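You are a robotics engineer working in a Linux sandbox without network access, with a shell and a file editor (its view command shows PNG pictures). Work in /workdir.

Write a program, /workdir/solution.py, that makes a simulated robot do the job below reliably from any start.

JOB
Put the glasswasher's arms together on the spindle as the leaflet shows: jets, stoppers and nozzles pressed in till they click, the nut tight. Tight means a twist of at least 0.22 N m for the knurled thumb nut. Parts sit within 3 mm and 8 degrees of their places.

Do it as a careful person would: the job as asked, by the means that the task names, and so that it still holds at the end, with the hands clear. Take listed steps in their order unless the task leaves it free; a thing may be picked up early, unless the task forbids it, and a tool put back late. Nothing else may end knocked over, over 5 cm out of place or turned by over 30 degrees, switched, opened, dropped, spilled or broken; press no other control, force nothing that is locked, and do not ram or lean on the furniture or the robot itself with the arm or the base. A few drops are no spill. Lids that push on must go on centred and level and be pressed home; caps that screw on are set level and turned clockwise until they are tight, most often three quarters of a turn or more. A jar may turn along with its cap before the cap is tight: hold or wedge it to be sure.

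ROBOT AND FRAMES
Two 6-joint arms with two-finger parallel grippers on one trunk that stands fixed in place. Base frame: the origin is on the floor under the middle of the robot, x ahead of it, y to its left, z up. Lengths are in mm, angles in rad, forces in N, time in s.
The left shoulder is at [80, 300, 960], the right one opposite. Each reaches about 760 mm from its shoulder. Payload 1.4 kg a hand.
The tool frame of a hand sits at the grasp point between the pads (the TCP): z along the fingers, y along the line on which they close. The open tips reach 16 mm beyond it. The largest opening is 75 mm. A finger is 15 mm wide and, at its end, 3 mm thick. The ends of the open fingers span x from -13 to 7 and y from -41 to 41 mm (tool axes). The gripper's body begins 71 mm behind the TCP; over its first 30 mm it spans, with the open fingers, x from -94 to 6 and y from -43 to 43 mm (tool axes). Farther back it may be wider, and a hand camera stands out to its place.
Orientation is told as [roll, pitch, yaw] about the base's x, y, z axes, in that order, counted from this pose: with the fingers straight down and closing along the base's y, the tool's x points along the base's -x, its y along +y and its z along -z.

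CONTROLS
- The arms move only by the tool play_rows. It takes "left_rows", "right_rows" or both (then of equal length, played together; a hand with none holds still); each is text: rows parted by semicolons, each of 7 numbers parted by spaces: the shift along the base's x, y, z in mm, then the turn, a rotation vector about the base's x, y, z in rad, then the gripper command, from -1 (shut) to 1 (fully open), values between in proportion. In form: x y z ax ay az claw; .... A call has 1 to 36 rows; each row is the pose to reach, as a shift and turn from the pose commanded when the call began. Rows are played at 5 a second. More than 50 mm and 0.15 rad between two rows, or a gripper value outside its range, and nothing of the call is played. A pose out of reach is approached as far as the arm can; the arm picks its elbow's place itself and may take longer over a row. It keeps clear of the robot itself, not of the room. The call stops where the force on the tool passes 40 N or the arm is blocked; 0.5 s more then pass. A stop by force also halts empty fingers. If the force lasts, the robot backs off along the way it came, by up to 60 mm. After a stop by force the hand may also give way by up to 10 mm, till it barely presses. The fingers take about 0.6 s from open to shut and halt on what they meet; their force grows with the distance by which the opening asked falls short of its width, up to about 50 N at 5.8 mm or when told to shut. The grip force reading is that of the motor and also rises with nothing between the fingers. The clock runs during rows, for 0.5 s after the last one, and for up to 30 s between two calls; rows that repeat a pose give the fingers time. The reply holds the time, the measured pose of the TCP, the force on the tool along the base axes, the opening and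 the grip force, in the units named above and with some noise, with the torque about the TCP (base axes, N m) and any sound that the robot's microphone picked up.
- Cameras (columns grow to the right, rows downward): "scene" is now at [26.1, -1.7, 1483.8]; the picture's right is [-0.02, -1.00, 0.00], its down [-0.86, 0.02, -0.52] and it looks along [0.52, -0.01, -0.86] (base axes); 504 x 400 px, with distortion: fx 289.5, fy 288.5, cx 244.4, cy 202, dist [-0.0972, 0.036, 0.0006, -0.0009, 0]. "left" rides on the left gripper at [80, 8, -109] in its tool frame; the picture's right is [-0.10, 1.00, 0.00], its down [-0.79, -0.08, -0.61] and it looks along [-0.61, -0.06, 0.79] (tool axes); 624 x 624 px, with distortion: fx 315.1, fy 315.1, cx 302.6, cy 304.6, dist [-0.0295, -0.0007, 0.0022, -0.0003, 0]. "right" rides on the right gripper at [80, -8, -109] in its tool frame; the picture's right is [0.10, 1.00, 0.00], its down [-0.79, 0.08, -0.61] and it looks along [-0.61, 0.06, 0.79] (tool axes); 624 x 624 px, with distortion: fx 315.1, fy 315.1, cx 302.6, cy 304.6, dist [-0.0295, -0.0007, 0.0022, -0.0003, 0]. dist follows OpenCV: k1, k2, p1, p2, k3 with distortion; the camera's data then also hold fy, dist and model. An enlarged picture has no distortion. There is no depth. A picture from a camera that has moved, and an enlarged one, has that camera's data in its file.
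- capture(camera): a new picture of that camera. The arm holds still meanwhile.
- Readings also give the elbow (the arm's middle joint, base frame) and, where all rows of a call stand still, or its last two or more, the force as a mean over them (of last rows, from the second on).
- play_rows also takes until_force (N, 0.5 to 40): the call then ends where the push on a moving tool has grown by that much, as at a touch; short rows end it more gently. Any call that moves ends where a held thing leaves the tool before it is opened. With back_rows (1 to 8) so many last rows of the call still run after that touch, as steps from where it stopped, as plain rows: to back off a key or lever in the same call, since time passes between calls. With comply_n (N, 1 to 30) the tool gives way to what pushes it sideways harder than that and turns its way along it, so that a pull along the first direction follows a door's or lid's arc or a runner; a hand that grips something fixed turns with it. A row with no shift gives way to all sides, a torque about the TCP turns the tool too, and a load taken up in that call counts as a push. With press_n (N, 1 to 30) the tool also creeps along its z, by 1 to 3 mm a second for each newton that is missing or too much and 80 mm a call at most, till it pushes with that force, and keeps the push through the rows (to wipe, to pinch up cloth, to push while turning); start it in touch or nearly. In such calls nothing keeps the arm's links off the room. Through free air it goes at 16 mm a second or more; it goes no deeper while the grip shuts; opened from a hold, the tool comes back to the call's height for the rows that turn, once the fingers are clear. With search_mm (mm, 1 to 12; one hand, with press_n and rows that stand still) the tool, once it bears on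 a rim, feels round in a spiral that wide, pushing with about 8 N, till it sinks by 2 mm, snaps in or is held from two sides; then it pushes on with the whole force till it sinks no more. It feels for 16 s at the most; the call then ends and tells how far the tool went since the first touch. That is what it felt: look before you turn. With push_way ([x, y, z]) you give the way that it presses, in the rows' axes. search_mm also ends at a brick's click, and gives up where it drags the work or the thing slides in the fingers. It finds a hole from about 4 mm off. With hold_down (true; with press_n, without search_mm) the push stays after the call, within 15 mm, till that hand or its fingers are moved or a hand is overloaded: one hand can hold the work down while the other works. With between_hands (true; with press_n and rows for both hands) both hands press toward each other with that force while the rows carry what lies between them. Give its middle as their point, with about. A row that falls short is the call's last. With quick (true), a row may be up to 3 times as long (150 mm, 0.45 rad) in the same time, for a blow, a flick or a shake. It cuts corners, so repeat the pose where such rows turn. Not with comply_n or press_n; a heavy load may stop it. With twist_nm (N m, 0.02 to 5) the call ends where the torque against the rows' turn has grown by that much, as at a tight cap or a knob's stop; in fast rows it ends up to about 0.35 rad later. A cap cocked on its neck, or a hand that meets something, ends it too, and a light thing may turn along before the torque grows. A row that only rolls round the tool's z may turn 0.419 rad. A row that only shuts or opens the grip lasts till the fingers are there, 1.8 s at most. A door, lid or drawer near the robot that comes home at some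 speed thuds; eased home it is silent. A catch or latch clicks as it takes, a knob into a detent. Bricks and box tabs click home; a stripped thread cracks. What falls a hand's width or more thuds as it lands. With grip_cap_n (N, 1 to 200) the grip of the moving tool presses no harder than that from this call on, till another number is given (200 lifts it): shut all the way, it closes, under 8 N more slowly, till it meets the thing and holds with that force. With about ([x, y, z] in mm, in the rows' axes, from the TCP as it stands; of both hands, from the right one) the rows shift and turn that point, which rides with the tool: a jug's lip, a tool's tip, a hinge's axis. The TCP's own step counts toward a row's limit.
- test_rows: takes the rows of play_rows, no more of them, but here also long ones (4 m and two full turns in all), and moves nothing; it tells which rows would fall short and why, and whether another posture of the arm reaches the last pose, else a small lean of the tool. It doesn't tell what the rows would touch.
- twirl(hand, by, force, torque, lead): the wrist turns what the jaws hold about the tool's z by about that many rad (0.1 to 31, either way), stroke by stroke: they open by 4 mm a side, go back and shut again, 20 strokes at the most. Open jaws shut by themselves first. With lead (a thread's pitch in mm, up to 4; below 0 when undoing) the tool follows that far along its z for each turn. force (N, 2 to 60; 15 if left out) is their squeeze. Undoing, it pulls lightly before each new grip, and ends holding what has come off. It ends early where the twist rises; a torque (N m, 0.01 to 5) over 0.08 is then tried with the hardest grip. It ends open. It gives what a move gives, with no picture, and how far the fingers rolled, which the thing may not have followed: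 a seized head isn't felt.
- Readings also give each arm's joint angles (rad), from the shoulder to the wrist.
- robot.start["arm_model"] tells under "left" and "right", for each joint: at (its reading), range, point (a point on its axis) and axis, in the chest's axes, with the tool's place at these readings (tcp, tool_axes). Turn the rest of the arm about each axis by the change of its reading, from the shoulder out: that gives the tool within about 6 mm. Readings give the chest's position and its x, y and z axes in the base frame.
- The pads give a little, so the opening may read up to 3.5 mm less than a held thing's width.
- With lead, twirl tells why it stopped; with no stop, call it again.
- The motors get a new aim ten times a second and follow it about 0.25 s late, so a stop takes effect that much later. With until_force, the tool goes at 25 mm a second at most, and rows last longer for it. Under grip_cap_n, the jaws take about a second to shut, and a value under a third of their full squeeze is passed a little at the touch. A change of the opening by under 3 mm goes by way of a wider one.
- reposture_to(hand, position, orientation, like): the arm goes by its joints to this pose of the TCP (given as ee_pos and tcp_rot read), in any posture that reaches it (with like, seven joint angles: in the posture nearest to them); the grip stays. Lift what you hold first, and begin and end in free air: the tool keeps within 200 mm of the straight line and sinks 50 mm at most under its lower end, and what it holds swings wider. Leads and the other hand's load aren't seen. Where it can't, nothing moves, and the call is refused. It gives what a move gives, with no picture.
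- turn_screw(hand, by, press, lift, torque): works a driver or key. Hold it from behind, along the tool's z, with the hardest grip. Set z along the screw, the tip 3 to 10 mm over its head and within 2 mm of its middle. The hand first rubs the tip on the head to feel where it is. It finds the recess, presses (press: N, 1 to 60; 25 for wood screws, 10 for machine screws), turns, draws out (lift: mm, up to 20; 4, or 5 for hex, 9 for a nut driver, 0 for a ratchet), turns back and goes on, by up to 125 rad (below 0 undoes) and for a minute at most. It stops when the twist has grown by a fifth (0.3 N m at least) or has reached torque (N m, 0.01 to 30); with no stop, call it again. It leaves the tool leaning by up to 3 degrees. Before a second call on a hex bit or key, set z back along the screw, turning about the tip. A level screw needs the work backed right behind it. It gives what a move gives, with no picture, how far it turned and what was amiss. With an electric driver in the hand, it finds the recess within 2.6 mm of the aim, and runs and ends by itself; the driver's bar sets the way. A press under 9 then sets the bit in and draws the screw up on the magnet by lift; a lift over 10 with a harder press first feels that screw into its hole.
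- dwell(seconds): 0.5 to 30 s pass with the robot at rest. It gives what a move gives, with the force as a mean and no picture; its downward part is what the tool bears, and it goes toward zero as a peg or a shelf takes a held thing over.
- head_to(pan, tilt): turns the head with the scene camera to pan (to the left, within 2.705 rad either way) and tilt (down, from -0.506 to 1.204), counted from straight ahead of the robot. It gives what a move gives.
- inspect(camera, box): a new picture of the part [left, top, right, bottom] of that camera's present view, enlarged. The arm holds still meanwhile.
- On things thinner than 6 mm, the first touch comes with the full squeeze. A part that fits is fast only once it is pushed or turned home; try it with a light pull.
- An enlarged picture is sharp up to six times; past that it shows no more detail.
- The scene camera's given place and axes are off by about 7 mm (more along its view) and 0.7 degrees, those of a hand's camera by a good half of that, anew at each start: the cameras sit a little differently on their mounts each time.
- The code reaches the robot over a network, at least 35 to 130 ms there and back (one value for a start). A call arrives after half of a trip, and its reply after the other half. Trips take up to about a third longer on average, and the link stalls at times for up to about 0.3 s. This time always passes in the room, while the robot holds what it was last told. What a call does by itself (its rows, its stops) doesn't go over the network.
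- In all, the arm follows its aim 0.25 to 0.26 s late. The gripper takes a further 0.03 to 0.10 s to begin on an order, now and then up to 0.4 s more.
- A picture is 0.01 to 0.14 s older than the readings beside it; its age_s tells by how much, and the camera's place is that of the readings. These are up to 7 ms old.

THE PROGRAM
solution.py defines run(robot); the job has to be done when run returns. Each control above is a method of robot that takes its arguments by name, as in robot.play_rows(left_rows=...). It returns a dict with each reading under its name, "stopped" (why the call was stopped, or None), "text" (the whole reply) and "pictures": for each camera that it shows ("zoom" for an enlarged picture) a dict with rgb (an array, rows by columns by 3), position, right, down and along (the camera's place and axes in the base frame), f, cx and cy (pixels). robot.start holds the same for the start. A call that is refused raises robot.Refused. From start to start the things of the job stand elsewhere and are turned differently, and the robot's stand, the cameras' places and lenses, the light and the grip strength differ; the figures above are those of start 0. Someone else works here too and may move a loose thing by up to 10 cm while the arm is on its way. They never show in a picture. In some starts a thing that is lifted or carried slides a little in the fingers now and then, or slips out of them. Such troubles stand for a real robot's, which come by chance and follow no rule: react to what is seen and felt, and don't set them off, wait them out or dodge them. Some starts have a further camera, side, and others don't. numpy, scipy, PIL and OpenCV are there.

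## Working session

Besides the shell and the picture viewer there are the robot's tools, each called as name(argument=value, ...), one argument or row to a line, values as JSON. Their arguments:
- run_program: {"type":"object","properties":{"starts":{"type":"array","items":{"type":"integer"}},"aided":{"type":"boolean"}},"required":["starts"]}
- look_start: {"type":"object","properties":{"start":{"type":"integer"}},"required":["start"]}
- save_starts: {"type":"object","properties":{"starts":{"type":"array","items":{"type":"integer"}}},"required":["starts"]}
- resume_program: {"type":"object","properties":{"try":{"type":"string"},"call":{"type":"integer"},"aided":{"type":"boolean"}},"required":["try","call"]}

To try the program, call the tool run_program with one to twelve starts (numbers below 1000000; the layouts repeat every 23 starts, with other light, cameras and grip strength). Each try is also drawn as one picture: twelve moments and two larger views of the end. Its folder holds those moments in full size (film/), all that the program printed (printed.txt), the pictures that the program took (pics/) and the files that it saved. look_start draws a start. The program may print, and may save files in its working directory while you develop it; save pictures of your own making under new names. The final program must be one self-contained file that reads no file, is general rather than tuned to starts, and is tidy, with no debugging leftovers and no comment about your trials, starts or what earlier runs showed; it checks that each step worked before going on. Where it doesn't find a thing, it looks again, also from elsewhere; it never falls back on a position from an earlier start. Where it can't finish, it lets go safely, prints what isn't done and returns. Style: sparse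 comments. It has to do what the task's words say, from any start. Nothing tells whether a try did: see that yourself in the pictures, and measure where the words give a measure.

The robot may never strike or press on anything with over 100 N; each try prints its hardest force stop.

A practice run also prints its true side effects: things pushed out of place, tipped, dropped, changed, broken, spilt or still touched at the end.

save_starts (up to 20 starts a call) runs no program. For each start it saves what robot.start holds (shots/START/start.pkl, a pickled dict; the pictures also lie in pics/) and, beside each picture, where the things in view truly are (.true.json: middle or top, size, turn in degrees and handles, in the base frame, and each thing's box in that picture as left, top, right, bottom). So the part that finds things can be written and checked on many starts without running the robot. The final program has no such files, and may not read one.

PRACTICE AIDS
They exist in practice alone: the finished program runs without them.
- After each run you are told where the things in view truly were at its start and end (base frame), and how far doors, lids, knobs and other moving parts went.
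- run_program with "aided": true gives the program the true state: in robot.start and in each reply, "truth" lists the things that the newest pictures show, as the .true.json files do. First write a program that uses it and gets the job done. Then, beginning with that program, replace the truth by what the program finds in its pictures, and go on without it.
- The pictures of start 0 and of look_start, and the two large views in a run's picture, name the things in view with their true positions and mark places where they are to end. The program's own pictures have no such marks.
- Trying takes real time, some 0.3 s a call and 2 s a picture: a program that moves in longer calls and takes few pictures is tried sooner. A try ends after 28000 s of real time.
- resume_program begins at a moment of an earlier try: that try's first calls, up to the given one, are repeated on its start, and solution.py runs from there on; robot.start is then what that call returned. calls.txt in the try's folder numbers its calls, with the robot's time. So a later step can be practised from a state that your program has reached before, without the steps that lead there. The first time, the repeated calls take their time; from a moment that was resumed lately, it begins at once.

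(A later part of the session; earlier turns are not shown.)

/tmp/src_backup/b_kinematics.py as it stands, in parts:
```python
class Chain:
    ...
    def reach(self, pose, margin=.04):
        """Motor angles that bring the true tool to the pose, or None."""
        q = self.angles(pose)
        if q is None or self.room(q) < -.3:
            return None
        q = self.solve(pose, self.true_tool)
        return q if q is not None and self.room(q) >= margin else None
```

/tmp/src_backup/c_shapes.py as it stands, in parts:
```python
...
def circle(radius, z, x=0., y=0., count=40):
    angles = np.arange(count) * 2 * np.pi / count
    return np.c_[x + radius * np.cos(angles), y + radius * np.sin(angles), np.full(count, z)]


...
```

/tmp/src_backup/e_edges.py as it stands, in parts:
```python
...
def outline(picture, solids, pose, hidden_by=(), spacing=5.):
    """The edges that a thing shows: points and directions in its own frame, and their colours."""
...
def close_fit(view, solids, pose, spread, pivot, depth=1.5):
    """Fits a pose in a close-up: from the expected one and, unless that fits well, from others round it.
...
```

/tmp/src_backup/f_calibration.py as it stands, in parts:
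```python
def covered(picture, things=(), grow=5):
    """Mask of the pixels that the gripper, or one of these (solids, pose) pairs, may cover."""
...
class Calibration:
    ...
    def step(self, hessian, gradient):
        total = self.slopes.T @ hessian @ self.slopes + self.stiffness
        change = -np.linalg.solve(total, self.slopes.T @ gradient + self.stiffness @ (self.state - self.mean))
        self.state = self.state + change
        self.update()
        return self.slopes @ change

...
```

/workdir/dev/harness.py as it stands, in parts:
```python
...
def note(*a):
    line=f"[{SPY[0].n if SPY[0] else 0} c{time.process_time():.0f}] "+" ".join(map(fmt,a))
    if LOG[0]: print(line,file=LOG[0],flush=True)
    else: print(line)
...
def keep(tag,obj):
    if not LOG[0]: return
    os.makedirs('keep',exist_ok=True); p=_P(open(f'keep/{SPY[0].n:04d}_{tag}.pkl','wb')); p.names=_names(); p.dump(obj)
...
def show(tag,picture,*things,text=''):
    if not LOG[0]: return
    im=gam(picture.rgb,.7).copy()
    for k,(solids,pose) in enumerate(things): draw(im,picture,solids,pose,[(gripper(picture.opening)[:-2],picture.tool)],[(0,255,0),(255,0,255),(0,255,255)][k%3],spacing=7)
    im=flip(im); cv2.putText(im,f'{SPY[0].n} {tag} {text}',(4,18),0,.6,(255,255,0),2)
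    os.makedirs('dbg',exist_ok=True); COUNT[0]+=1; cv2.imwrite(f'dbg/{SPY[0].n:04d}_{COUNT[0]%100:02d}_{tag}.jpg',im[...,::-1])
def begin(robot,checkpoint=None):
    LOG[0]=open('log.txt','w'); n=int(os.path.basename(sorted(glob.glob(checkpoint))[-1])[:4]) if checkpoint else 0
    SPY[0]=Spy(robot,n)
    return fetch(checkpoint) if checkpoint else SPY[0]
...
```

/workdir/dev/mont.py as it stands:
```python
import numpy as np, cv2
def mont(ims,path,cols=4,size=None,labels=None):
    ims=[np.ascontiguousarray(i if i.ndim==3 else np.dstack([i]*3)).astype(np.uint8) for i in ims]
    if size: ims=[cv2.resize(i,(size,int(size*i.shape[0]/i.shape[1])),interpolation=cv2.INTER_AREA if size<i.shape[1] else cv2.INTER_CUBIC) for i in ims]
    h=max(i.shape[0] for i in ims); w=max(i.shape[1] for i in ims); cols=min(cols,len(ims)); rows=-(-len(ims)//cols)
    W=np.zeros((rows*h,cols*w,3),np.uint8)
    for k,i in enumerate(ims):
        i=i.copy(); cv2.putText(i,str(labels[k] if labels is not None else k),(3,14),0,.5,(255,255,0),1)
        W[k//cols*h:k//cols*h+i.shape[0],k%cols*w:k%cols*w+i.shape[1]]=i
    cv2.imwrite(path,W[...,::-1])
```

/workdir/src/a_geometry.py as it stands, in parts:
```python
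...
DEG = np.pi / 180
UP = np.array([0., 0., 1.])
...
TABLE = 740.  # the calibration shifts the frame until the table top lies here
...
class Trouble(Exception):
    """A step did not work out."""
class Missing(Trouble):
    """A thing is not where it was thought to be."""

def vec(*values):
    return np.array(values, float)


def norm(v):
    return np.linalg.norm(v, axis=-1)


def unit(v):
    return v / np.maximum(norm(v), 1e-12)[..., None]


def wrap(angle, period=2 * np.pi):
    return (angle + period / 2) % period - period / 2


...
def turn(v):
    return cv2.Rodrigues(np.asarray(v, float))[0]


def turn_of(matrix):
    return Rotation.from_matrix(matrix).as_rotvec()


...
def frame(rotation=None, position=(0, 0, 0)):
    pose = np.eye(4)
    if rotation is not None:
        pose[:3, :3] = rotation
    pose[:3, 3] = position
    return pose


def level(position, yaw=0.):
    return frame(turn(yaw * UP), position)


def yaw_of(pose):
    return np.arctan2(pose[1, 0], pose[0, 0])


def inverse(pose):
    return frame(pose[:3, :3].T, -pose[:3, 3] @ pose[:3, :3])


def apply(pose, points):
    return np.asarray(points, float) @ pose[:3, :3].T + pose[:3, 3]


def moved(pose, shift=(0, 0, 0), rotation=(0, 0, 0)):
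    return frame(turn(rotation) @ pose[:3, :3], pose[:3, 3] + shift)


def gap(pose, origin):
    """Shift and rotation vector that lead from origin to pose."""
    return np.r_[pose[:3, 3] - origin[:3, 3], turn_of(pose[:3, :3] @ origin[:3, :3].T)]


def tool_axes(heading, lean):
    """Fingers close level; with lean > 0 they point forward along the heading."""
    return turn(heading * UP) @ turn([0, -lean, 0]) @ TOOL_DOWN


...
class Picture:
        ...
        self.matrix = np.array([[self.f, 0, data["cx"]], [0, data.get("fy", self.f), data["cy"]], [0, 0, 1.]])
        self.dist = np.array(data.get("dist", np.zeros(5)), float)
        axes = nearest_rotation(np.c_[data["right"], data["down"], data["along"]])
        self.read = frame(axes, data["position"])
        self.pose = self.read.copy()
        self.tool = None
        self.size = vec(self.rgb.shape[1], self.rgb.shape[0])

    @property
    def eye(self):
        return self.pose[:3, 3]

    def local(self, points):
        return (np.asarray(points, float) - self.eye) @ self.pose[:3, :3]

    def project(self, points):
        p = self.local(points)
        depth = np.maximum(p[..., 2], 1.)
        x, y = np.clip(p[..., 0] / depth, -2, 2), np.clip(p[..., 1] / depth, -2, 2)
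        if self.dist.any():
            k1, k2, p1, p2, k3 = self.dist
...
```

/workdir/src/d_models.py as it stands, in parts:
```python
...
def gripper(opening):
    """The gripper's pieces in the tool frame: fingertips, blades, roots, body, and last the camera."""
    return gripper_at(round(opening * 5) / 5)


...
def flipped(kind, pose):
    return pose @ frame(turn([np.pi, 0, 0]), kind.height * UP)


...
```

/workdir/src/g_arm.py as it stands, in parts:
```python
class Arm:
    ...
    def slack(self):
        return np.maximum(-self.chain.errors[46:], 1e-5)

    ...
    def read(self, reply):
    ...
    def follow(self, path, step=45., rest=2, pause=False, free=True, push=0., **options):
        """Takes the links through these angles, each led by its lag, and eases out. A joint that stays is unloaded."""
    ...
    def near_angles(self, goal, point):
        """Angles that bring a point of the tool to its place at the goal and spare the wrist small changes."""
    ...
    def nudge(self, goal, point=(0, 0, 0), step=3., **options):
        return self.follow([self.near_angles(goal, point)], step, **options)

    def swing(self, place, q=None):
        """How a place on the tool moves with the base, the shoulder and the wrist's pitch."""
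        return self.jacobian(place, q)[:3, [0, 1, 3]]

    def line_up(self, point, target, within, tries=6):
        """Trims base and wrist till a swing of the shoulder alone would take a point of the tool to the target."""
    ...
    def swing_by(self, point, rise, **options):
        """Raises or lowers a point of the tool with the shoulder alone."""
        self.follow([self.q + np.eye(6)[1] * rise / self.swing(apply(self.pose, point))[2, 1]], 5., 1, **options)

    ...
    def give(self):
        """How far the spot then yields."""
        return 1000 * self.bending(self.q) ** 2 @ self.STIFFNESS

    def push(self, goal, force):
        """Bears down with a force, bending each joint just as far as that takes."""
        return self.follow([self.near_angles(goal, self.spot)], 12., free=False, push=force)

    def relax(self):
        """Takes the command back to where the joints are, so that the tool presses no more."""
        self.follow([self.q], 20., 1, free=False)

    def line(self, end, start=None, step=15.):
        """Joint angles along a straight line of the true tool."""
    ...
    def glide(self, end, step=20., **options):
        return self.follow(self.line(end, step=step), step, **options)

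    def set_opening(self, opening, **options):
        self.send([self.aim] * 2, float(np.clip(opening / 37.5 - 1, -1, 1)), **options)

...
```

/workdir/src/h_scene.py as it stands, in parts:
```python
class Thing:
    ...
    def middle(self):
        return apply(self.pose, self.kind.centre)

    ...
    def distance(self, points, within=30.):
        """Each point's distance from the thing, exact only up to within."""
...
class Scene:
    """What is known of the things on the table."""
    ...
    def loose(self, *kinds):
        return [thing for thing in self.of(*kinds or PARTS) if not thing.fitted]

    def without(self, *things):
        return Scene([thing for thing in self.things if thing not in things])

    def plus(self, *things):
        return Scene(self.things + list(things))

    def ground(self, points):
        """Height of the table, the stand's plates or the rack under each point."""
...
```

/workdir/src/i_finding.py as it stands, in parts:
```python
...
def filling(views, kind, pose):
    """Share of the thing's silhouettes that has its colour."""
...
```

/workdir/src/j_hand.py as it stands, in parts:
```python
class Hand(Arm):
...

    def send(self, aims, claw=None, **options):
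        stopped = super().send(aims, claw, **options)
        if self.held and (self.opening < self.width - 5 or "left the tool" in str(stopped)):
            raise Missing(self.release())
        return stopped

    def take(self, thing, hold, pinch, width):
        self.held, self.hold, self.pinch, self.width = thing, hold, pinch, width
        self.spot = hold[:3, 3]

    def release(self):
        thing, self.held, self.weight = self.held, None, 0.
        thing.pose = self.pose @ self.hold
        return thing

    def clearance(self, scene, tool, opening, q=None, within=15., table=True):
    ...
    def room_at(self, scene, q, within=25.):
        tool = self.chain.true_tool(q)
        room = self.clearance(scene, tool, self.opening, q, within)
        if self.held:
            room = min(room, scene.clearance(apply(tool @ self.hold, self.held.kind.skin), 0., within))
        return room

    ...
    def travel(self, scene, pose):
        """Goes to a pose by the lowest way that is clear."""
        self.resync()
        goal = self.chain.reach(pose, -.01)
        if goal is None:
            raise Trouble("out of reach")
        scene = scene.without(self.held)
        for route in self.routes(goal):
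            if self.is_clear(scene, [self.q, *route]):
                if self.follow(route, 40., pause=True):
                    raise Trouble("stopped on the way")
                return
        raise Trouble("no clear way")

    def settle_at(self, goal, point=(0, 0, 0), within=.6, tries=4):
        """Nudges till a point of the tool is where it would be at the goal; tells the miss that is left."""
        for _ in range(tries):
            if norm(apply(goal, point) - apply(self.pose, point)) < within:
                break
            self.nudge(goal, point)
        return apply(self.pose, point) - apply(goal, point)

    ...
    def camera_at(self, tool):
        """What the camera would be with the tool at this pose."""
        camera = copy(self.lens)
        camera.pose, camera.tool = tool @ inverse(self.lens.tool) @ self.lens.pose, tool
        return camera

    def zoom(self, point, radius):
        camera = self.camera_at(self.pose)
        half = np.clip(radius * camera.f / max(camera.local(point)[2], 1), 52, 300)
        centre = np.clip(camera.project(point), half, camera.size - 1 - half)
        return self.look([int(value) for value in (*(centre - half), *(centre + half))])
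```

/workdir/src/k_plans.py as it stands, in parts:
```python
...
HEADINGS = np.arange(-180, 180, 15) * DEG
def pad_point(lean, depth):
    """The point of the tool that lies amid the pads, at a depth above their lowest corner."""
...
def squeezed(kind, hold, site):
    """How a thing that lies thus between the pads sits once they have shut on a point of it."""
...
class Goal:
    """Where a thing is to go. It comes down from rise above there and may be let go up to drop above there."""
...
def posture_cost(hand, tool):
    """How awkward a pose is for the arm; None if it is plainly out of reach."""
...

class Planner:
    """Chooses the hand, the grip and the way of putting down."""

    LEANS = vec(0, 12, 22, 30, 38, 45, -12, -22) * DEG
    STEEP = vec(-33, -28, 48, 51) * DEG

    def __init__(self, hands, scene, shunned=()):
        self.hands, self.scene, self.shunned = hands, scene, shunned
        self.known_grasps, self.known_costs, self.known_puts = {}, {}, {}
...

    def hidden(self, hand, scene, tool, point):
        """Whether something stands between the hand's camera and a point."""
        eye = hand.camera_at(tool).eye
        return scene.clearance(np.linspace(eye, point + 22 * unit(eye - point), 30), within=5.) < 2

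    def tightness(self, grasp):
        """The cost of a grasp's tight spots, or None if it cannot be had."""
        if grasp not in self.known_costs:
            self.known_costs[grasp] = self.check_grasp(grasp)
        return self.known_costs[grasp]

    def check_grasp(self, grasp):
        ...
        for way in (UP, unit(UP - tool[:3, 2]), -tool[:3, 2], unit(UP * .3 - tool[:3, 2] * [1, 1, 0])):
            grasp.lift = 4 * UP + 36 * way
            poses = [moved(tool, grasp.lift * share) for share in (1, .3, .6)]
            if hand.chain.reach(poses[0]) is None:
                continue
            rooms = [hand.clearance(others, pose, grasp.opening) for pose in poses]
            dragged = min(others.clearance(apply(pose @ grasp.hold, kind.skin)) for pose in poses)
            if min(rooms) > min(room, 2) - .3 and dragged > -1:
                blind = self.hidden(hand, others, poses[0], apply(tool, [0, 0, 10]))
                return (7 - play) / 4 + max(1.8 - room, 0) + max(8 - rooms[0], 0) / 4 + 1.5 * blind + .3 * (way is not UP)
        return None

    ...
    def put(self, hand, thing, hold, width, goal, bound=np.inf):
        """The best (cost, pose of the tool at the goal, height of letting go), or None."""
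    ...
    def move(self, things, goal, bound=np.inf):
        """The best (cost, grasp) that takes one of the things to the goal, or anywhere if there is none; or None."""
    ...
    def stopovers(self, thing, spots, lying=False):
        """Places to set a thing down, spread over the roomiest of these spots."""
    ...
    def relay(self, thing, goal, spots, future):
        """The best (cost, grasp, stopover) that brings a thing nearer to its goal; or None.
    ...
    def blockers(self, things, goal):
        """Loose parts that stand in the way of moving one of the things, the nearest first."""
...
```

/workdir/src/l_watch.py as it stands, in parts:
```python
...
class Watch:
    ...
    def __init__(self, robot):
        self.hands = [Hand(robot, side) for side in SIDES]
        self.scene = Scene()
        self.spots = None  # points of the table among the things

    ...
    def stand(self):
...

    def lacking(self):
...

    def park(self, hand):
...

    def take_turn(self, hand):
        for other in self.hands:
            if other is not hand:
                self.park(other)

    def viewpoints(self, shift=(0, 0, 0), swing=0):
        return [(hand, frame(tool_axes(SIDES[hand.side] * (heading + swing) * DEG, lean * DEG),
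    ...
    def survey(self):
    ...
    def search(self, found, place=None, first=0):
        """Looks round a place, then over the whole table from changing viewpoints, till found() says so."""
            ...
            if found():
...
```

View /workdir/start0/pics/000_scene.png

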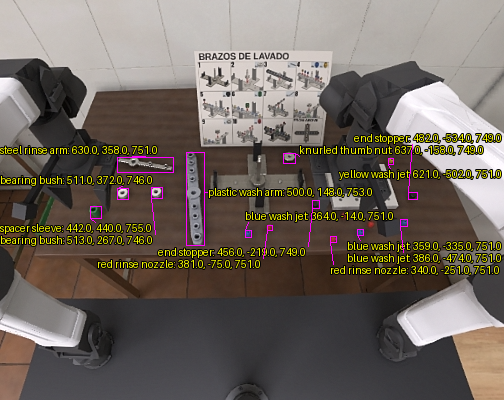

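```bash
cd /workdir; cat > src/m_handling.py <<'EOF'


class Handling(Watch):
    """Picks things up and puts them down."""

    def __init__(self, robot):
        super().__init__(robot)
        self.shunned = []  # poses of the tool at grasps that have come to nothing
        self.origin = None  # where the held thing was taken from

    def planner(self):
        return Planner(self.hands, self.scene, self.shunned)

    def close_up(self, hand, kind, point):
        return hand.zoom(point, kind.radius + 14 if kind.round else 70)

    def sight(self, picture, thing, point):
        """A close-up of a point of a thing, with all that may hide it there."""
        held = [(hand.held.kind.solids, hand.pose @ hand.hold) for hand in self.hands if hand.held not in (None, thing)]
        picture = copy(picture)
        picture.blocked = covered(picture, held, int(picture.f / 220))
        ray, radius = np.linspace(picture.eye, point, 60), 35 if thing.kind.round else 100
        near = [other for other in self.scene.without(thing, self.active.held).things
                if other.distance(ray, radius + 1).min() < radius]
        return picture, [(gripper(picture.opening)[:-2], picture.tool)] + [(o.kind.solids, o.pose) for o in near]

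    def measure(self, hand, thing, point):
        """Looks closely at a thing; tells whether it is still about where it was, or None if it is hidden."""
        kind = thing.kind
        view = self.sight(self.close_up(hand, kind, point), thing, point)
        if len(outline(view[0], kind.solids, thing.pose, view[1])[0]) < 35:
            note("measure", thing, "hidden")  #dev
            show("hidden", view[0], (kind.solids, thing.pose))  #dev
            return None
        pose, share = close_fit(view, kind.solids, thing.pose, slack(kind, thing.pose, 1.2), kind.centre)
        if kind.stem and share < .7 and not thing.fitted:
            start = flipped(kind, thing.pose)
            other = close_fit(view, kind.solids, start, slack(kind, start, 1.2), kind.centre)
            note("  flipped", share, other[1])  #dev
            if other[1] > max(share + .1, .55):
                pose, share = other
        there = share > .55 or share > .3 and (filling([view], kind, pose) > .4 if kind.round else share > .4)
        note("measure", thing, share, gap(pose, thing.pose)[:3], gap(pose, thing.pose)[3:] / DEG, there)  #dev
        show("measure", view[0], (kind.solids, pose), text=f"{share:.2f}")  #dev
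        if there:
            thing.pose = pose
        return bool(there)

    def measure_hold(self, hand, picture=None):
        """Finds how the held thing sits in the fingers; tells whether it has slid or swivelled."""
        thing, kind = hand.held, hand.held.kind
        picture = picture or self.close_up(hand, kind, apply(hand.pose, hand.pinch))
        tool, pinch = picture.tool, apply(inverse(hand.hold), hand.pinch)
        expected, view = tool @ hand.hold, self.sight(picture, thing, apply(tool, hand.pinch))
        across = unit(np.cross(tool[:3, 1], UP))
        axes = np.kron(np.eye(2), np.c_[across, tool[:3, 1], np.cross(across, tool[:3, 1])])
        pose, share = close_fit(view, kind.solids, expected, axes * vec(.8, .4, 1.6, .02, .08, .02), pinch, 2.)
        if share < .55:
            wider = close_fit(view, kind.solids, expected, axes * vec(2, .4, 3.5, .03, .2, .03), pinch, 2.)
            note("  wider", share, wider[1])  #dev
            if wider[1] > share + .08:
                pose, share = wider
        change = gap(pose @ frame(position=pinch), expected @ frame(position=pinch))
        note("hold", kind.name, share, change[:3], change[3:] / DEG)  #dev
        show("hold", picture, (kind.solids, pose), text=f"{share:.2f}")  #dev
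        if share < .3:
            return False
        hand.take(thing, inverse(tool) @ pose, hand.pinch, hand.width)
        return norm(change[:3]) > 3 or norm(change[3:]) > 4 * DEG

    def look_at(self, thing, skip=0):
        """Takes a hand to where its camera has a clear view of a thing; further such places differ in heading."""
        others, options, headings = self.scene.without(thing), [], []
        for hand, heading, lean, back in product(self.hands, HEADINGS, vec(0, 20, 35) * DEG, (0, 50)):
            tool = frame(tool_axes(heading, lean), thing.middle + turn(heading * UP) @ [-back, 0, 60])
            if (awkward := posture_cost(hand, tool)) is not None:
                options.append((awkward + (hand is not self.active) + back / 200, hand, heading, tool))
        for _, hand, heading, tool in sorted(options, key=lambda option: option[0]):
            q = hand.chain.reach(tool)
            if (q is None or any(abs(wrap(heading - other)) < .6 for other in headings)
                    or hand.clearance(self.scene, tool, 75, q) < 8 or hidden(hand, others, tool, thing.middle)):
                continue
            headings.append(heading)
            if len(headings) > skip:
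                self.take_turn(hand)
                hand.travel(self.scene, moved(tool, 40 * UP) if hand.opening < 70 and hand.chain.reach(moved(tool, 40 * UP)) is not None else tool)
                hand.set_opening(75)
                hand.travel(self.scene, tool)
                return hand
        return None

    def shows_there(self, thing, within):
        """Whether a look from here, or else from two other sides, shows a thing that near its pose."""
        pose = thing.pose
        for skip in (None, 0, 1):
            hand = self.active if skip is None else self.look_at(thing, skip)
            if hand and self.measure(hand, thing, thing.middle) and norm(gap(thing.pose, pose)[:3]) < within:
                return True
            thing.pose = pose
        return False

    def grip(self, grasp):
        hand, thing = grasp.hand, grasp.thing
        note("grip", hand.side, thing, grasp.tool, "open", grasp.opening, "lift", grasp.lift)  #dev
        self.take_turn(hand)
        hand.set_opening(grasp.opening)
        hand.travel(self.scene, moved(grasp.tool, grasp.lift))
        thing.pose, hand.width, site = grasp.pose, grasp.width, apply(grasp.tool, grasp.pinch)
        if self.measure(hand, thing, site) is False:
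            raise Missing(thing)
        change = thing.pose @ inverse(grasp.pose)
        shift, swivel = apply(change, site) - site, turn_of(change[:3, :3])
        if norm(shift) > 5 or norm(swivel) > 15 * DEG:
            raise Trouble("it lies otherwise")
        self.shunned.append(grasp.tool)
        tool = level(site + shift, swivel[2]) @ level(-site) @ grasp.tool
        for share in (.55, .2, 0):
            hand.nudge(moved(tool, share * grasp.lift), grasp.pinch, 8.)
            note("  stage", share, apply(hand.pose, grasp.pinch) - apply(moved(tool, share * grasp.lift), grasp.pinch))  #dev
        miss = hand.settle_at(tool, grasp.pinch, 1.3)
        note("  at grasp", miss, gap(hand.pose, tool)[3:] / DEG)  #dev
        if self.measure(hand, thing, site) is False or norm(miss) > 3.5:
            raise Missing(thing)
        hand.set_opening(0)
        note("  closed", hand.opening, hand.reply[hand.side + "_finger_force"], "width", grasp.width)  #dev
        if not grasp.width - 4.5 < hand.opening < grasp.width + 2:
            raise Missing(thing)
        hand.take(thing, squeezed(thing.kind, inverse(hand.pose) @ thing.pose, grasp.site), grasp.pinch, grasp.width)
        self.origin = Goal(thing.kind, [thing.pose], drop=10.)

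    def pick(self, grasp):
        self.grip(grasp)
        hand = grasp.hand
        hand.weight, start = grasp.thing.kind.weight, hand.pose
        hand.follow(hand.line(moved(start, 4 * UP)) + hand.line(moved(start, grasp.lift), moved(start, 4 * UP)), 12.)
        self.measure_hold(hand)
        return hand

    def carry(self, hand, goal):
        """Brings the held thing over its goal; tells the pose it is to have there and how high it is let go."""
        for _ in range(3):
            plan = self.planner().put(hand, hand.held, hand.hold, hand.width, goal)
            if plan is None:
                break
            _, tool, drop = plan
            pose = tool @ hand.hold
            note("carry", tool, "drop", drop)  #dev
            hand.travel(self.scene, moved(tool, goal.rise * UP))
            if not self.measure_hold(hand):
                return pose, drop
        raise Trouble("no way to put it down")

    def lower(self, hand, pose, height, step=4., **options):
        """Takes the held thing to a height over a pose; tells how far above that it stays."""
        tool = moved(pose @ inverse(hand.hold), height * UP)
        if hand.follow(hand.line(tool)[:-1] + [hand.near_angles(tool, hand.spot)], step, **options):
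            raise Trouble("stopped on the way")
        note("  lower", height, hand.foot - pose[:3, 3], gap(hand.pose @ hand.hold, pose)[3:] / DEG, "F", hand.force)  #dev
        return hand.foot[2] - pose[2, 3] - height

    def let_go(self, hand, play, rise, rests=True):
        if rests and hand.weight:
            hand.weight = 0.
            hand.relax()
        hand.release()
        hand.set_opening(hand.width + 2 * play)
        hand.rise(rise)

    def set_down(self, hand, goal):
        thing = hand.held
        pose, drop = self.carry(hand, goal)
        self.lower(hand, pose, drop + 8, 8.)
        for depth in (1.5, 5):
            if self.lower(hand, pose, drop - depth, free=False) > depth - 1 and not drop:
                break
        self.let_go(hand, goal.play, goal.rise - drop, not drop)
        thing.pose = goal.poses[0] if thing.kind.round else pose
        if self.measure(hand, thing, apply(pose @ inverse(hand.hold), hand.pinch)) is False:
            raise Missing(thing)

    def put_away(self, hand):
        """Sets the held thing down on a free spot, or else back where it was."""
        planner, thing = self.planner(), hand.held
        goals = [*islice(planner.stopovers(thing, self.spots), 20), self.origin,
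                 *islice(planner.stopovers(thing, self.spots, True), 30 * thing.kind.round)]
        for goal in goals:
            if planner.put(hand, thing, hand.hold, hand.width, goal):
                return self.set_down(hand, goal)
        self.drop_gently(hand)

    def drop_gently(self, hand):
        """Lets go just over a free spot, however the thing is held."""
        thing, others = hand.held, self.scene.without(hand.held)
        axes = [level((0, 0, 0), yaw) @ frame(hand.pose[:3, :3]) for yaw in sorted(HEADINGS, key=abs)]
        for goal, tool in product(islice(self.planner().stopovers(thing, self.spots), 12), axes):
            points = apply(tool @ hand.hold, thing.kind.skin)
            tool = moved(tool, goal.poses[0][:3, 3] - np.r_[points.mean(0)[:2], points[:, 2].min() - 3])
            tool = moved(tool, max(3 - hand.clearance(Scene([]), tool, hand.width + 14), 0) * UP)
            if (q := hand.chain.reach(tool)) is not None and hand.room_at(others, q) > 1.5:
                hand.travel(self.scene, tool)
                self.let_go(hand, 7, 30, False)
                raise Missing(thing)
        raise Trouble("nowhere to put it down")

    def tow(self, grasp, changes):
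        hand, thing = grasp.hand, grasp.thing
        self.grip(grasp)
        start, before = hand.pose, thing.pose
        hand.follow([hand.line(change @ start, change @ start)[-1] for change in changes], 12., free=False)
        after = hand.pose @ hand.hold
        self.let_go(hand, 7, 40)
        thing.pose = level(np.r_[after[:2, 3], before[2, 3]], yaw_of(after))
        if not self.shows_there(thing, 5):
            raise Missing(thing)
EOF
cat > src/n_job.py <<'EOF'


class Seat:
    """A place in the assembly. A plug's host is the arm that it goes into."""

    def __init__(self, kind, pose, host=STAND):
        self.kind, self.pose, self.host = kind, pose, host
        self.thing, self.done = None, False
        rise = SPINDLE_TOP + 22 - pose[2, 3] + TABLE if host is STAND else 30.
        poses = [pose] if kind.round else [pose, pose @ level((0, 0, 0), np.pi)]
        self.goal = Goal(kind, poses, rise, 30. * (host is STAND and kind is not NUT))

    def receive(self, thing, pose):
        self.thing, thing.fitted, thing.pose = thing, True, pose


def leaflet_steps(stand):
    """The seats of each step, in the leaflet's order."""
    def stacked(kind, height, yaw=0):
        return [Seat(kind, stand @ level(height * UP, yaw * DEG))]

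    def plugs(kind, arm, first):
        return [Seat(kind, arm[0].pose @ level((x, 0, z - kind.stem)), arm[0].kind)
                for x, z in arm[0].kind.sockets[first:first + kind.count]]

    wash, rinse = stacked(WASH, 31.5, 90), stacked(RINSE, 83.5)
    return [stacked(BUSH, 19.5), wash, plugs(BLUE, wash, 0) + plugs(YELLOW, wash, 4), plugs(STOPPER, wash, 6),
            stacked(SLEEVE, 53.5), rinse, stacked(BUSH, 101.5), stacked(NUT, 113.5), plugs(NOZZLE, rinse, 0)]


class Fitting(Handling):
    """Threads rings and arms on the spindle, presses plugs in and screws the nut down."""

    PITCH = 1.5
    THREAD_START = 9.5  # how far over its seat the nut meets the thread

    def aim(self, hand, host, solids, point):
        """Looks at the held thing and a point of its host together.

        Tells how far off this camera sees that point, and whether the thing has moved in the fingers.
        """
        kind = hand.held.kind
        top = apply(hand.pose @ hand.hold, kind.height * UP)
        picture = hand.zoom((point + top) / 2, norm(top - point) / 2 + 12 if kind.round else 70)
        slid = self.measure_hold(hand, picture)
        seen, share = close_fit(self.sight(picture, host, point), solids, host.pose, vec(1, 1, .7, .002, .002, .004),
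                                apply(inverse(host.pose), point), 4. if host.kind is STAND else 1.5)
        shift = apply(seen @ inverse(host.pose), point) - point
        note("aim", share, shift)  #dev
        show("aim", picture, (solids, seen), (kind.solids, picture.tool @ hand.hold), text=f"{share:.2f}")  #dev
        return shift * (share > .3), slid

    def twist(self, hand, pose, angle, force):
        """Turns the held thing from a pose about the upright, bearing down, as far as there is room; tells that angle."""
        others, path, turned = self.scene.without(hand.held), [], 0.
        for part in np.linspace(0, angle, int(abs(angle) / .15) + 2)[1:]:
            tool = moved(pose, rotation=part * UP) @ inverse(hand.hold)
            q = hand.chain.reach(tool, 0.)
            if q is None or hand.clearance(others, tool, hand.opening, q) < .5:
                break
            path, turned = path + [q], part
        if path:
            hand.follow(path, 45., free=False, push=force)
        note("  twist", turned / DEG, hand.foot - pose[:3, 3], "F", hand.force)  #dev
        return turned

    def enter(self, hand, seat):
        """Gets the held thing's foot past the mouth of its seat; tells the seat's pose as seen and the height of letting go."""
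        kind, host = seat.kind, self.scene.of(seat.host)[0]
        pose, drop = self.carry(hand, seat.goal)
        if kind.stem:
            ring = copy(min(host.kind.solids, key=lambda solid: norm(apply(host.pose, solid.centre) - pose[:3, 3])))
            ring.colour = ""
            mouth, solids = kind.stem, [ring]
        else:
            mouth, solids = apply(host.pose, SPINDLE_TOP * UP)[2] - pose[2, 3], STAND.solids[3:5]
        point, shift, hand.heard = pose[:3, 3] + mouth * UP, np.zeros(3), ""
        for attempt in range(8):
            slant = hand.swing(point)[:, 1]
            slant = slant / slant[2] - UP
            for height in (14, 7):
                self.lower(hand, moved(pose, shift + height * slant), mouth + height, 6.)
            shift, slid = self.aim(hand, host, solids, point)
            if slid:
                continue
            aside = (attempt > 1) * circle(1.5, 0, count=5)[2 * attempt % 5]
            target, sunk = point + shift + aside, moved(pose, shift + aside + (mouth - 5) * UP)
            hand.line_up(hand.spot, target - UP, .8 if kind.stem or kind is NUT else 1.2)
            hand.swing_by(hand.spot, target[2] - 6 - hand.foot[2], free=False)
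            note("  swung", attempt, hand.foot - point - shift, "F", hand.force)  #dev
            turned = 0.
            for means in ("nudge", "push", "twist", None):
                if hand.foot[2] < target[2] - 3.5 or "snap" in hand.heard:
                    note("  entered", kind.name, hand.side, hand.pose, attempt, means, hand.foot - point - shift)  #dev
                    return moved(pose, shift, turned * UP), drop
                if means == "twist" and kind.round:
                    turned = self.twist(hand, sunk, -30 * DEG, 3.)
                elif means:
                    hand.push(sunk @ inverse(hand.hold), (5 if means == "nudge" else 14) / hand.give())
                    note("  pushed", means, hand.foot - point - shift, "F", hand.force)  #dev
            self.aim(hand, host, solids, point)  #dev
            hand.relax()
            hand.rise(8)
        raise Trouble("it does not go in")

    def thread_on(self, hand, seat):
        """Lowers a ring or an arm's hub down the spindle."""
        thing = hand.held
        pose, drop = self.enter(hand, seat)
        if hand.foot[2] > pose[2, 3] + drop + 25:
            self.lower(hand, pose, drop + 15, 10., free=False)
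        for swivel in vec(-1, 1, -2, 2, 0) * (10 if seat.kind.round else 1.5) * DEG:
            if self.lower(hand, pose, drop - 2, free=False) < 4.5:
                break
            if not swivel:
                raise Trouble("it does not go down")
            self.twist(hand, moved(pose, (hand.foot[2] - pose[2, 3] - 3) * UP), swivel, 2.)
        self.let_go(hand, seat.goal.play, seat.goal.rise - drop - 8, not drop)
        seat.receive(thing, seat.pose)

    def press_home(self, hand, seat, pose):
        """Presses a plug till it clicks, or else holds against a light pull."""
        thing = hand.held
        for force in (5, 10, 16, 22):
            if "snap" in hand.heard:
                break
            hand.push(pose @ inverse(hand.hold), force)
            note("  push", force, hand.foot - pose[:3, 3], hand.force)  #dev
        hand.relax()
        note("  relaxed", hand.foot - pose[:3, 3], hand.force)  #dev
        if "snap" not in hand.heard:
            if self.lower(hand, pose, 12, free=False) > -8 and "snap" not in hand.heard:
                raise Trouble("it does not click")
            hand.relax()
        self.let_go(hand, seat.goal.play, seat.goal.rise)
        seat.receive(thing, seat.pose)
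        seat.done = True

    def start_nut(self, hand, seat):
        thing = hand.held
        pose, _ = self.enter(hand, seat)
        pose = moved(pose, self.THREAD_START * UP)
        hand.push(pose @ inverse(hand.hold), 3.)
        turned = self.twist(hand, pose, -60 * DEG, 3.)
        hand.weight = 0.
        hand.relax()
        self.let_go(hand, 8, 0)
        seat.receive(thing, moved(seat.pose, (self.THREAD_START + turned / 2 / np.pi * self.PITCH) * UP))

    def nut_tool(self, foot, heading, lean):
        axes = tool_axes(heading, lean)
        return frame(axes, foot + 14 * UP - axes @ pad_point(lean, 8))

    def plan_strokes(self, seat):
        """The hand, lean, and first and last heading of the longest clockwise stroke."""
        others, best = self.scene.without(seat.thing), (0,)
        for hand, lean in product(self.hands, vec(0, 12, 22, 30, 36, 42) * DEG):
            run = []
            for heading in np.arange(200, -201, -5) * DEG:
                tools = [self.nut_tool(seat.pose[:3, 3] + height * UP, heading, lean) for height in (0, self.THREAD_START)]
                angles = [hand.chain.reach(tool, .06) for tool in tools]
                if any(q is None for q in angles) or hand.clearance(others, tools[0], 56, angles[0]) < 3:
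                    run = []
                    continue
                run = (run if run and np.abs(angles[0] - run[-1][1]).max() < .3 else [])[-34:] + [(heading, angles[0])]
                merit = len(run) + 2 * (hand is self.active) - lean
                if merit > best[0]:
                    best = merit, hand, lean, run[0][0], heading
        if best[0] < 5:
            raise Trouble("no room to turn the nut")
        return best[1:]

    def stroke(self, hand, axis, span, careful):
        """Turns the gripped nut clockwise; tells by how much, and whether its twist has risen to tight."""
        start, turned, torques = hand.pose, 0., []
        for end in -np.linspace(0, span, int(span / (12 * DEG)) + 2 if careful else 2)[1:]:
            tools = [level(axis + angle / 2 / np.pi * self.PITCH * UP, angle) @ level(-axis) @ start
                     for angle in np.linspace(turned, end, int((turned - end) / .14) + 2)[1:]]
            path = [q for q in (hand.chain.reach(tool, -.03) for tool in tools) if q is not None]
            if not path or hand.follow(path, 45., free=False, push=2.):
                break
            turned = end
            torques.append(hand.torque[2])
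            note("  stroke", end / DEG, "T", hand.torque, "F", hand.force, hand.opening)  #dev
            if torques[-1] > .48:
                return -turned, True
        return -turned, False

    def tighten(self, seat):
        nut, base = seat.thing, seat.pose[:3, 3]
        hand, lean, first, last = self.plan_strokes(seat)
        note("strokes", hand.side, lean / DEG, first / DEG, last / DEG)  #dev
        if hand is not self.active or hand.opening < 2 * NUT.radius + 8 or norm(hand.pose[:3, 3] - nut.middle) > 20:
            self.active.rise(30)
        self.take_turn(hand)
        hand.set_opening(56)
        height, pinch, hand.width, total = nut.pose[2, 3] - base[2], pad_point(lean, 8), 2 * NUT.radius, 0.
        hand.travel(self.scene.without(nut) if norm(hand.pose[:3, 3] - nut.middle) < 20 else self.scene,
                    self.nut_tool(base + (height + 25) * UP, first, lean))
        while total < 14 * 2 * np.pi:
            hand.settle_at(self.nut_tool(base + height * UP, first, lean), pinch, 2.5)
            nut.pose = moved(seat.pose, height * UP)
            if self.measure(hand, nut, nut.middle) is False:
                raise Missing(nut)
            height = np.clip(height + .4 * (nut.pose[2, 3] - base[2] - height), 0, self.THREAD_START + 3)
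            hand.set_opening(0)
            if not hand.width - 4.5 < hand.opening < hand.width + 2:
                raise Trouble("the nut is not between the fingers")
            turned, tight = self.stroke(hand, base, first - last, height < 3.4 + (first - last) / 2 / np.pi * self.PITCH)
            height, total = max(height - turned / 2 / np.pi * self.PITCH, 0), total + max(turned, .5)
            note("stroke done", turned / DEG, "height", height, "turns", total / 2 / np.pi, tight)  #dev
            hand.relax()
            hand.set_opening(56)
            if tight and height < 3:
                hand.rise(30)
                nut.pose, seat.done = seat.pose, True
                return
            headings = np.linspace(first - turned, first, int(turned / .2) + 2)[1:]
            hand.follow([hand.line(*[self.nut_tool(base + height * UP, heading, lean)] * 2)[-1] for heading in headings])
        raise Trouble("the nut does not get tight")


class Job(Fitting):
    def __init__(self, robot):
        super().__init__(robot)
        self.steps = []

    def future(self, last=None):
        """The scene with the seats filled, up to those of a step or all."""
        seats = [seat for step in self.steps[:last] for seat in step if not seat.thing]
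        return self.scene.plus(*[Thing(seat.kind, seat.pose) for seat in seats])

    def shift(self, thing, goal=None):
        """Moves a thing to where it is in nobody's way and can go on to its goal; tells whether there was a way."""
        plan = self.planner().relay(thing, goal, self.spots, self.future())
        note("relay", thing, plan and plan[2].poses[0], plan and plan[0])  #dev
        if plan:
            self.set_down(self.pick(plan[1]), plan[2])
        return bool(plan)

    def rearrange(self, things, goal):
        """Makes a move possible that is not: by a stopover, by towing, or by clearing its way."""
        for thing in sorted(things, key=lambda thing: not thing.upright):
            if self.shift(thing, goal):
                return
            if not thing.kind.round and (plan := self.planner().tow(thing, goal)):
                return self.tow(*plan)
        if not any(self.shift(other) for other in self.planner().blockers(things, goal)[:4]):
            raise Missing(things[0])

    def clear_way(self, arm, number):
        """Moves one part that this arm would cover or strike; tells whether there was one."""
        later = next((k for k, step in enumerate(self.steps) if k > number and not step[0].kind.round), None)
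        future = self.future(later).without(*self.scene.loose(arm.kind))
        ghost = Thing(arm.kind, arm.pose)
        for thing in self.scene.without(*self.scene.of(arm.kind)).loose():
            points = apply(thing.pose, thing.kind.skin)
            nearness = ghost.distance(np.c_[points[:, :2], np.full(len(points), ghost.middle[2])], 150.).min()
            if nearness > 140:
                continue
            trapped = ghost.distance(points).min() < 4 or Planner(self.hands, future).move([thing], None) is None
            if trapped and self.shift(thing):
                return True
        return False

    def finish(self, seat):
        """Sees to a thing that is at its seat but not yet known to be home."""
        thing = seat.thing
        if seat.kind is NUT:
            return self.tighten(seat)
        if seat.kind.stem:
            if (plan := self.planner().move([thing], None)) is None:
                raise Trouble("no grasp on it")
            self.grip(plan[1])
            seat.thing, thing.fitted, self.active.heard = None, False, ""
            return self.press_home(self.active, seat, moved(thing.pose, (seat.pose[2, 3] - thing.pose[2, 3]) * UP))
        if not self.shows_there(thing, 3):
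            raise Missing(thing)
        thing.pose, seat.done = seat.pose, True

    def advance(self, number):
        """Does the next thing that a step needs."""
        seats = [seat for seat in self.steps[number] if not seat.done]
        for seat in seats:
            if seat.thing:
                return self.finish(seat)
        if not any(self.scene.loose(seat.kind) for seat in seats):
            self.search(lambda: any(self.scene.loose(seat.kind) for seat in seats))
        seats = [seat for seat in seats if self.scene.loose(seat.kind)]
        if not seats:
            raise Hopeless("a part is not to be found")
        if not seats[0].kind.round and self.clear_way(seats[0], number):
            return
        planner = self.planner()
        for seat in seats:
            if plan := planner.move(self.scene.loose(seat.kind), seat.goal):
                note("== fit", seat.kind.name, seat.pose[:3, 3], plan[0])  #dev
                hand = self.pick(plan[1])
                if seat.kind.stem:
                    self.press_home(hand, seat, self.enter(hand, seat)[0])
                elif seat.kind is NUT:
                    self.start_nut(hand, seat)
                else:
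                    self.thread_on(hand, seat)
                return self.shunned.clear()
        self.rearrange(self.scene.loose(seats[0].kind), seats[0].goal)

    def withdraw(self):
        """Takes the hand up out of the work, opening it first if it is empty."""
        hand = self.active
        hand.relax()
        if not hand.held and hand.opening < hand.width + 6:
            hand.set_opening(hand.width + 7)
        threaded = norm((hand.foot - self.stand.middle)[:2]) < 25
        hand.rise((TABLE + SPINDLE_TOP + 25 if threaded else self.scene.ground(hand.foot[None])[0] + 60) - hand.foot[2])

    def recover(self, trouble, seats):
        note("!! recover", type(trouble).__name__, *trouble.args)  #dev
        if not isinstance(trouble, Missing):
            self.withdraw()
            return self.put_away(self.active) if self.active.held else None
        thing, clicked = trouble.args[0], "snap" in self.active.heard
        place = thing.middle
        self.scene.things = self.scene.without(thing).things
        for seat in seats:
            seat.thing = None if seat.thing is thing else seat.thing
        self.withdraw()
        for seat in seats:
            if seat.kind is thing.kind and not seat.thing and norm((seat.pose[:3, 3] - place)[:2]) < 12:
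                for height in (0, self.THREAD_START, self.THREAD_START / 2) if seat.kind is NUT else (0,):
                    probe = Thing(seat.kind, moved(seat.pose, height * UP))
                    probe.fitted = True
                    if self.shows_there(probe, 5):
                        self.scene.things.append(probe)
                        seat.receive(probe, probe.pose)
                        seat.done = bool(seat.kind.stem) and clicked
                        return
        self.search(lambda: thing.kind not in self.lacking(), np.r_[place[:2], TABLE + 10])

    def complete(self, number):
        seats, trouble = self.steps[number], None
        for _ in range(16 + 4 * len(seats)):
            try:
                if trouble:
                    self.recover(trouble, seats)
                trouble = None
                if all(seat.done for seat in seats):
                    return
                self.active.heard = ""
                keep("step", self)  #dev
                self.advance(number)
            except Trouble as error:
                note("!! trouble", repr(error), traceback.format_exc().splitlines()[-4].strip())  #dev
                trouble = error
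        raise Hopeless(f"{seats[0].kind.name}: too many tries")

    def assemble(self):
        if not self.steps:
            self.survey()
            self.steps = leaflet_steps(self.stand.pose)
        for number in range(len(self.steps)):
            self.complete(number)

    def stand_back(self):
        """Puts down what is still held and takes both hands out of the way."""
        for _ in range(3):
            try:
                if self.active.held:
                    self.withdraw()
                    self.put_away(self.active)
                for hand in (self.active, *self.hands):
                    self.park(hand)
                return
            except Trouble:
                if not self.active.held:
                    self.active.set_opening(75)
                self.active.rise(60)


def run(robot):
    job = Job(robot)
    try:
        job.assemble()
    except (Hopeless, Trouble) as reason:
        print("Stopped:", reason)
    job.stand_back()
    left = [seat.kind.name for step in job.steps for seat in step if not seat.done]
    print("Not fitted: " + (", ".join(left) or "any part") if left or not job.steps else "All parts are fitted and the nut is tight.")
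EOF
python - <<'EOF'
import re
def sub(f,a,b,c=1):
    s=open(f).read(); assert a in s,(f,a); open(f,'w').write(s.replace(a,b,c))
sub('src/a_geometry.py','''def vec(*values):''','''class Hopeless(Exception):
    """The job cannot be finished."""


def vec(*values):''')
sub('src/l_watch.py','''        self.scene = Scene()
''','''        self.active, self.scene = self.hands[0], Scene()
''')
sub('src/l_watch.py','''                self.park(other)
''','''                self.park(other)
        self.active = hand
''')
sub('src/j_hand.py','''    def send(self, aims, claw=None, **options):''','''    @property
    def foot(self):
        return apply(self.pose, self.spot)

    def send(self, aims, claw=None, **options):''')
sub('src/j_hand.py','''    def settle_at(self''','''    def rise(self, height):
        """Goes straight up, or else up and back."""
        inward = unit((self.chain.shoulder - self.pose[:3, 3]) * [1, 1, 0])
        for back in (0, .3, .8) if height > 1 else ():
            try:
                return self.glide(moved(self.pose, height * (UP + back * inward)), 12., free=not self.held)
            except Missing:
                raise
            except Trouble:
                continue

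    def settle_at(self''')
s=open('src/k_plans.py').read()
old=s[s.index('    def hidden(self'):s.index('    def tightness(self')]
s=s.replace(old,'').replace('self.hidden(','hidden(')
s=s.replace('class Planner:','''def hidden(hand, scene, tool, point):
    """Whether something stands between a hand's camera and a point."""
    eye = hand.camera_at(tool).eye
    return scene.clearance(np.linspace(eye, point + 22 * unit(eye - point), 30), within=5.) < 2


class Planner:''')
open('src/k_plans.py','w').write(s)
EOF
cat > build.sh <<'EOF'
#!/bin/bash
# builds the final single file; output path as $1
cat /workdir/src/*.py | grep -v '#dev$' > ${1:-/workdir/solution.py}
EOF
chmod +x build.sh; ./build.sh /tmp/sol.py; python -m pyflakes /tmp/sol.py 2>&1 | head; python -c "exec(open('/tmp/sol.py').read())"; wc /tmp/sol.py
```

```text
python3.13: No module named pyflakes
  2436  14607 119666 /tmp/sol.py
```

```bash
cd /workdir; cat > solution.py <<'EOF'
exec(open('/workdir/dev/lib.py').read())
real_run=run
def run(robot):
    robot=begin(robot)
    job=Job(robot)
    try:
        job.survey(); job.steps=leaflet_steps(job.stand.pose); keep('step',job)
    except Exception: note(traceback.format_exc())
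EOF
```

```text
(no output)
```

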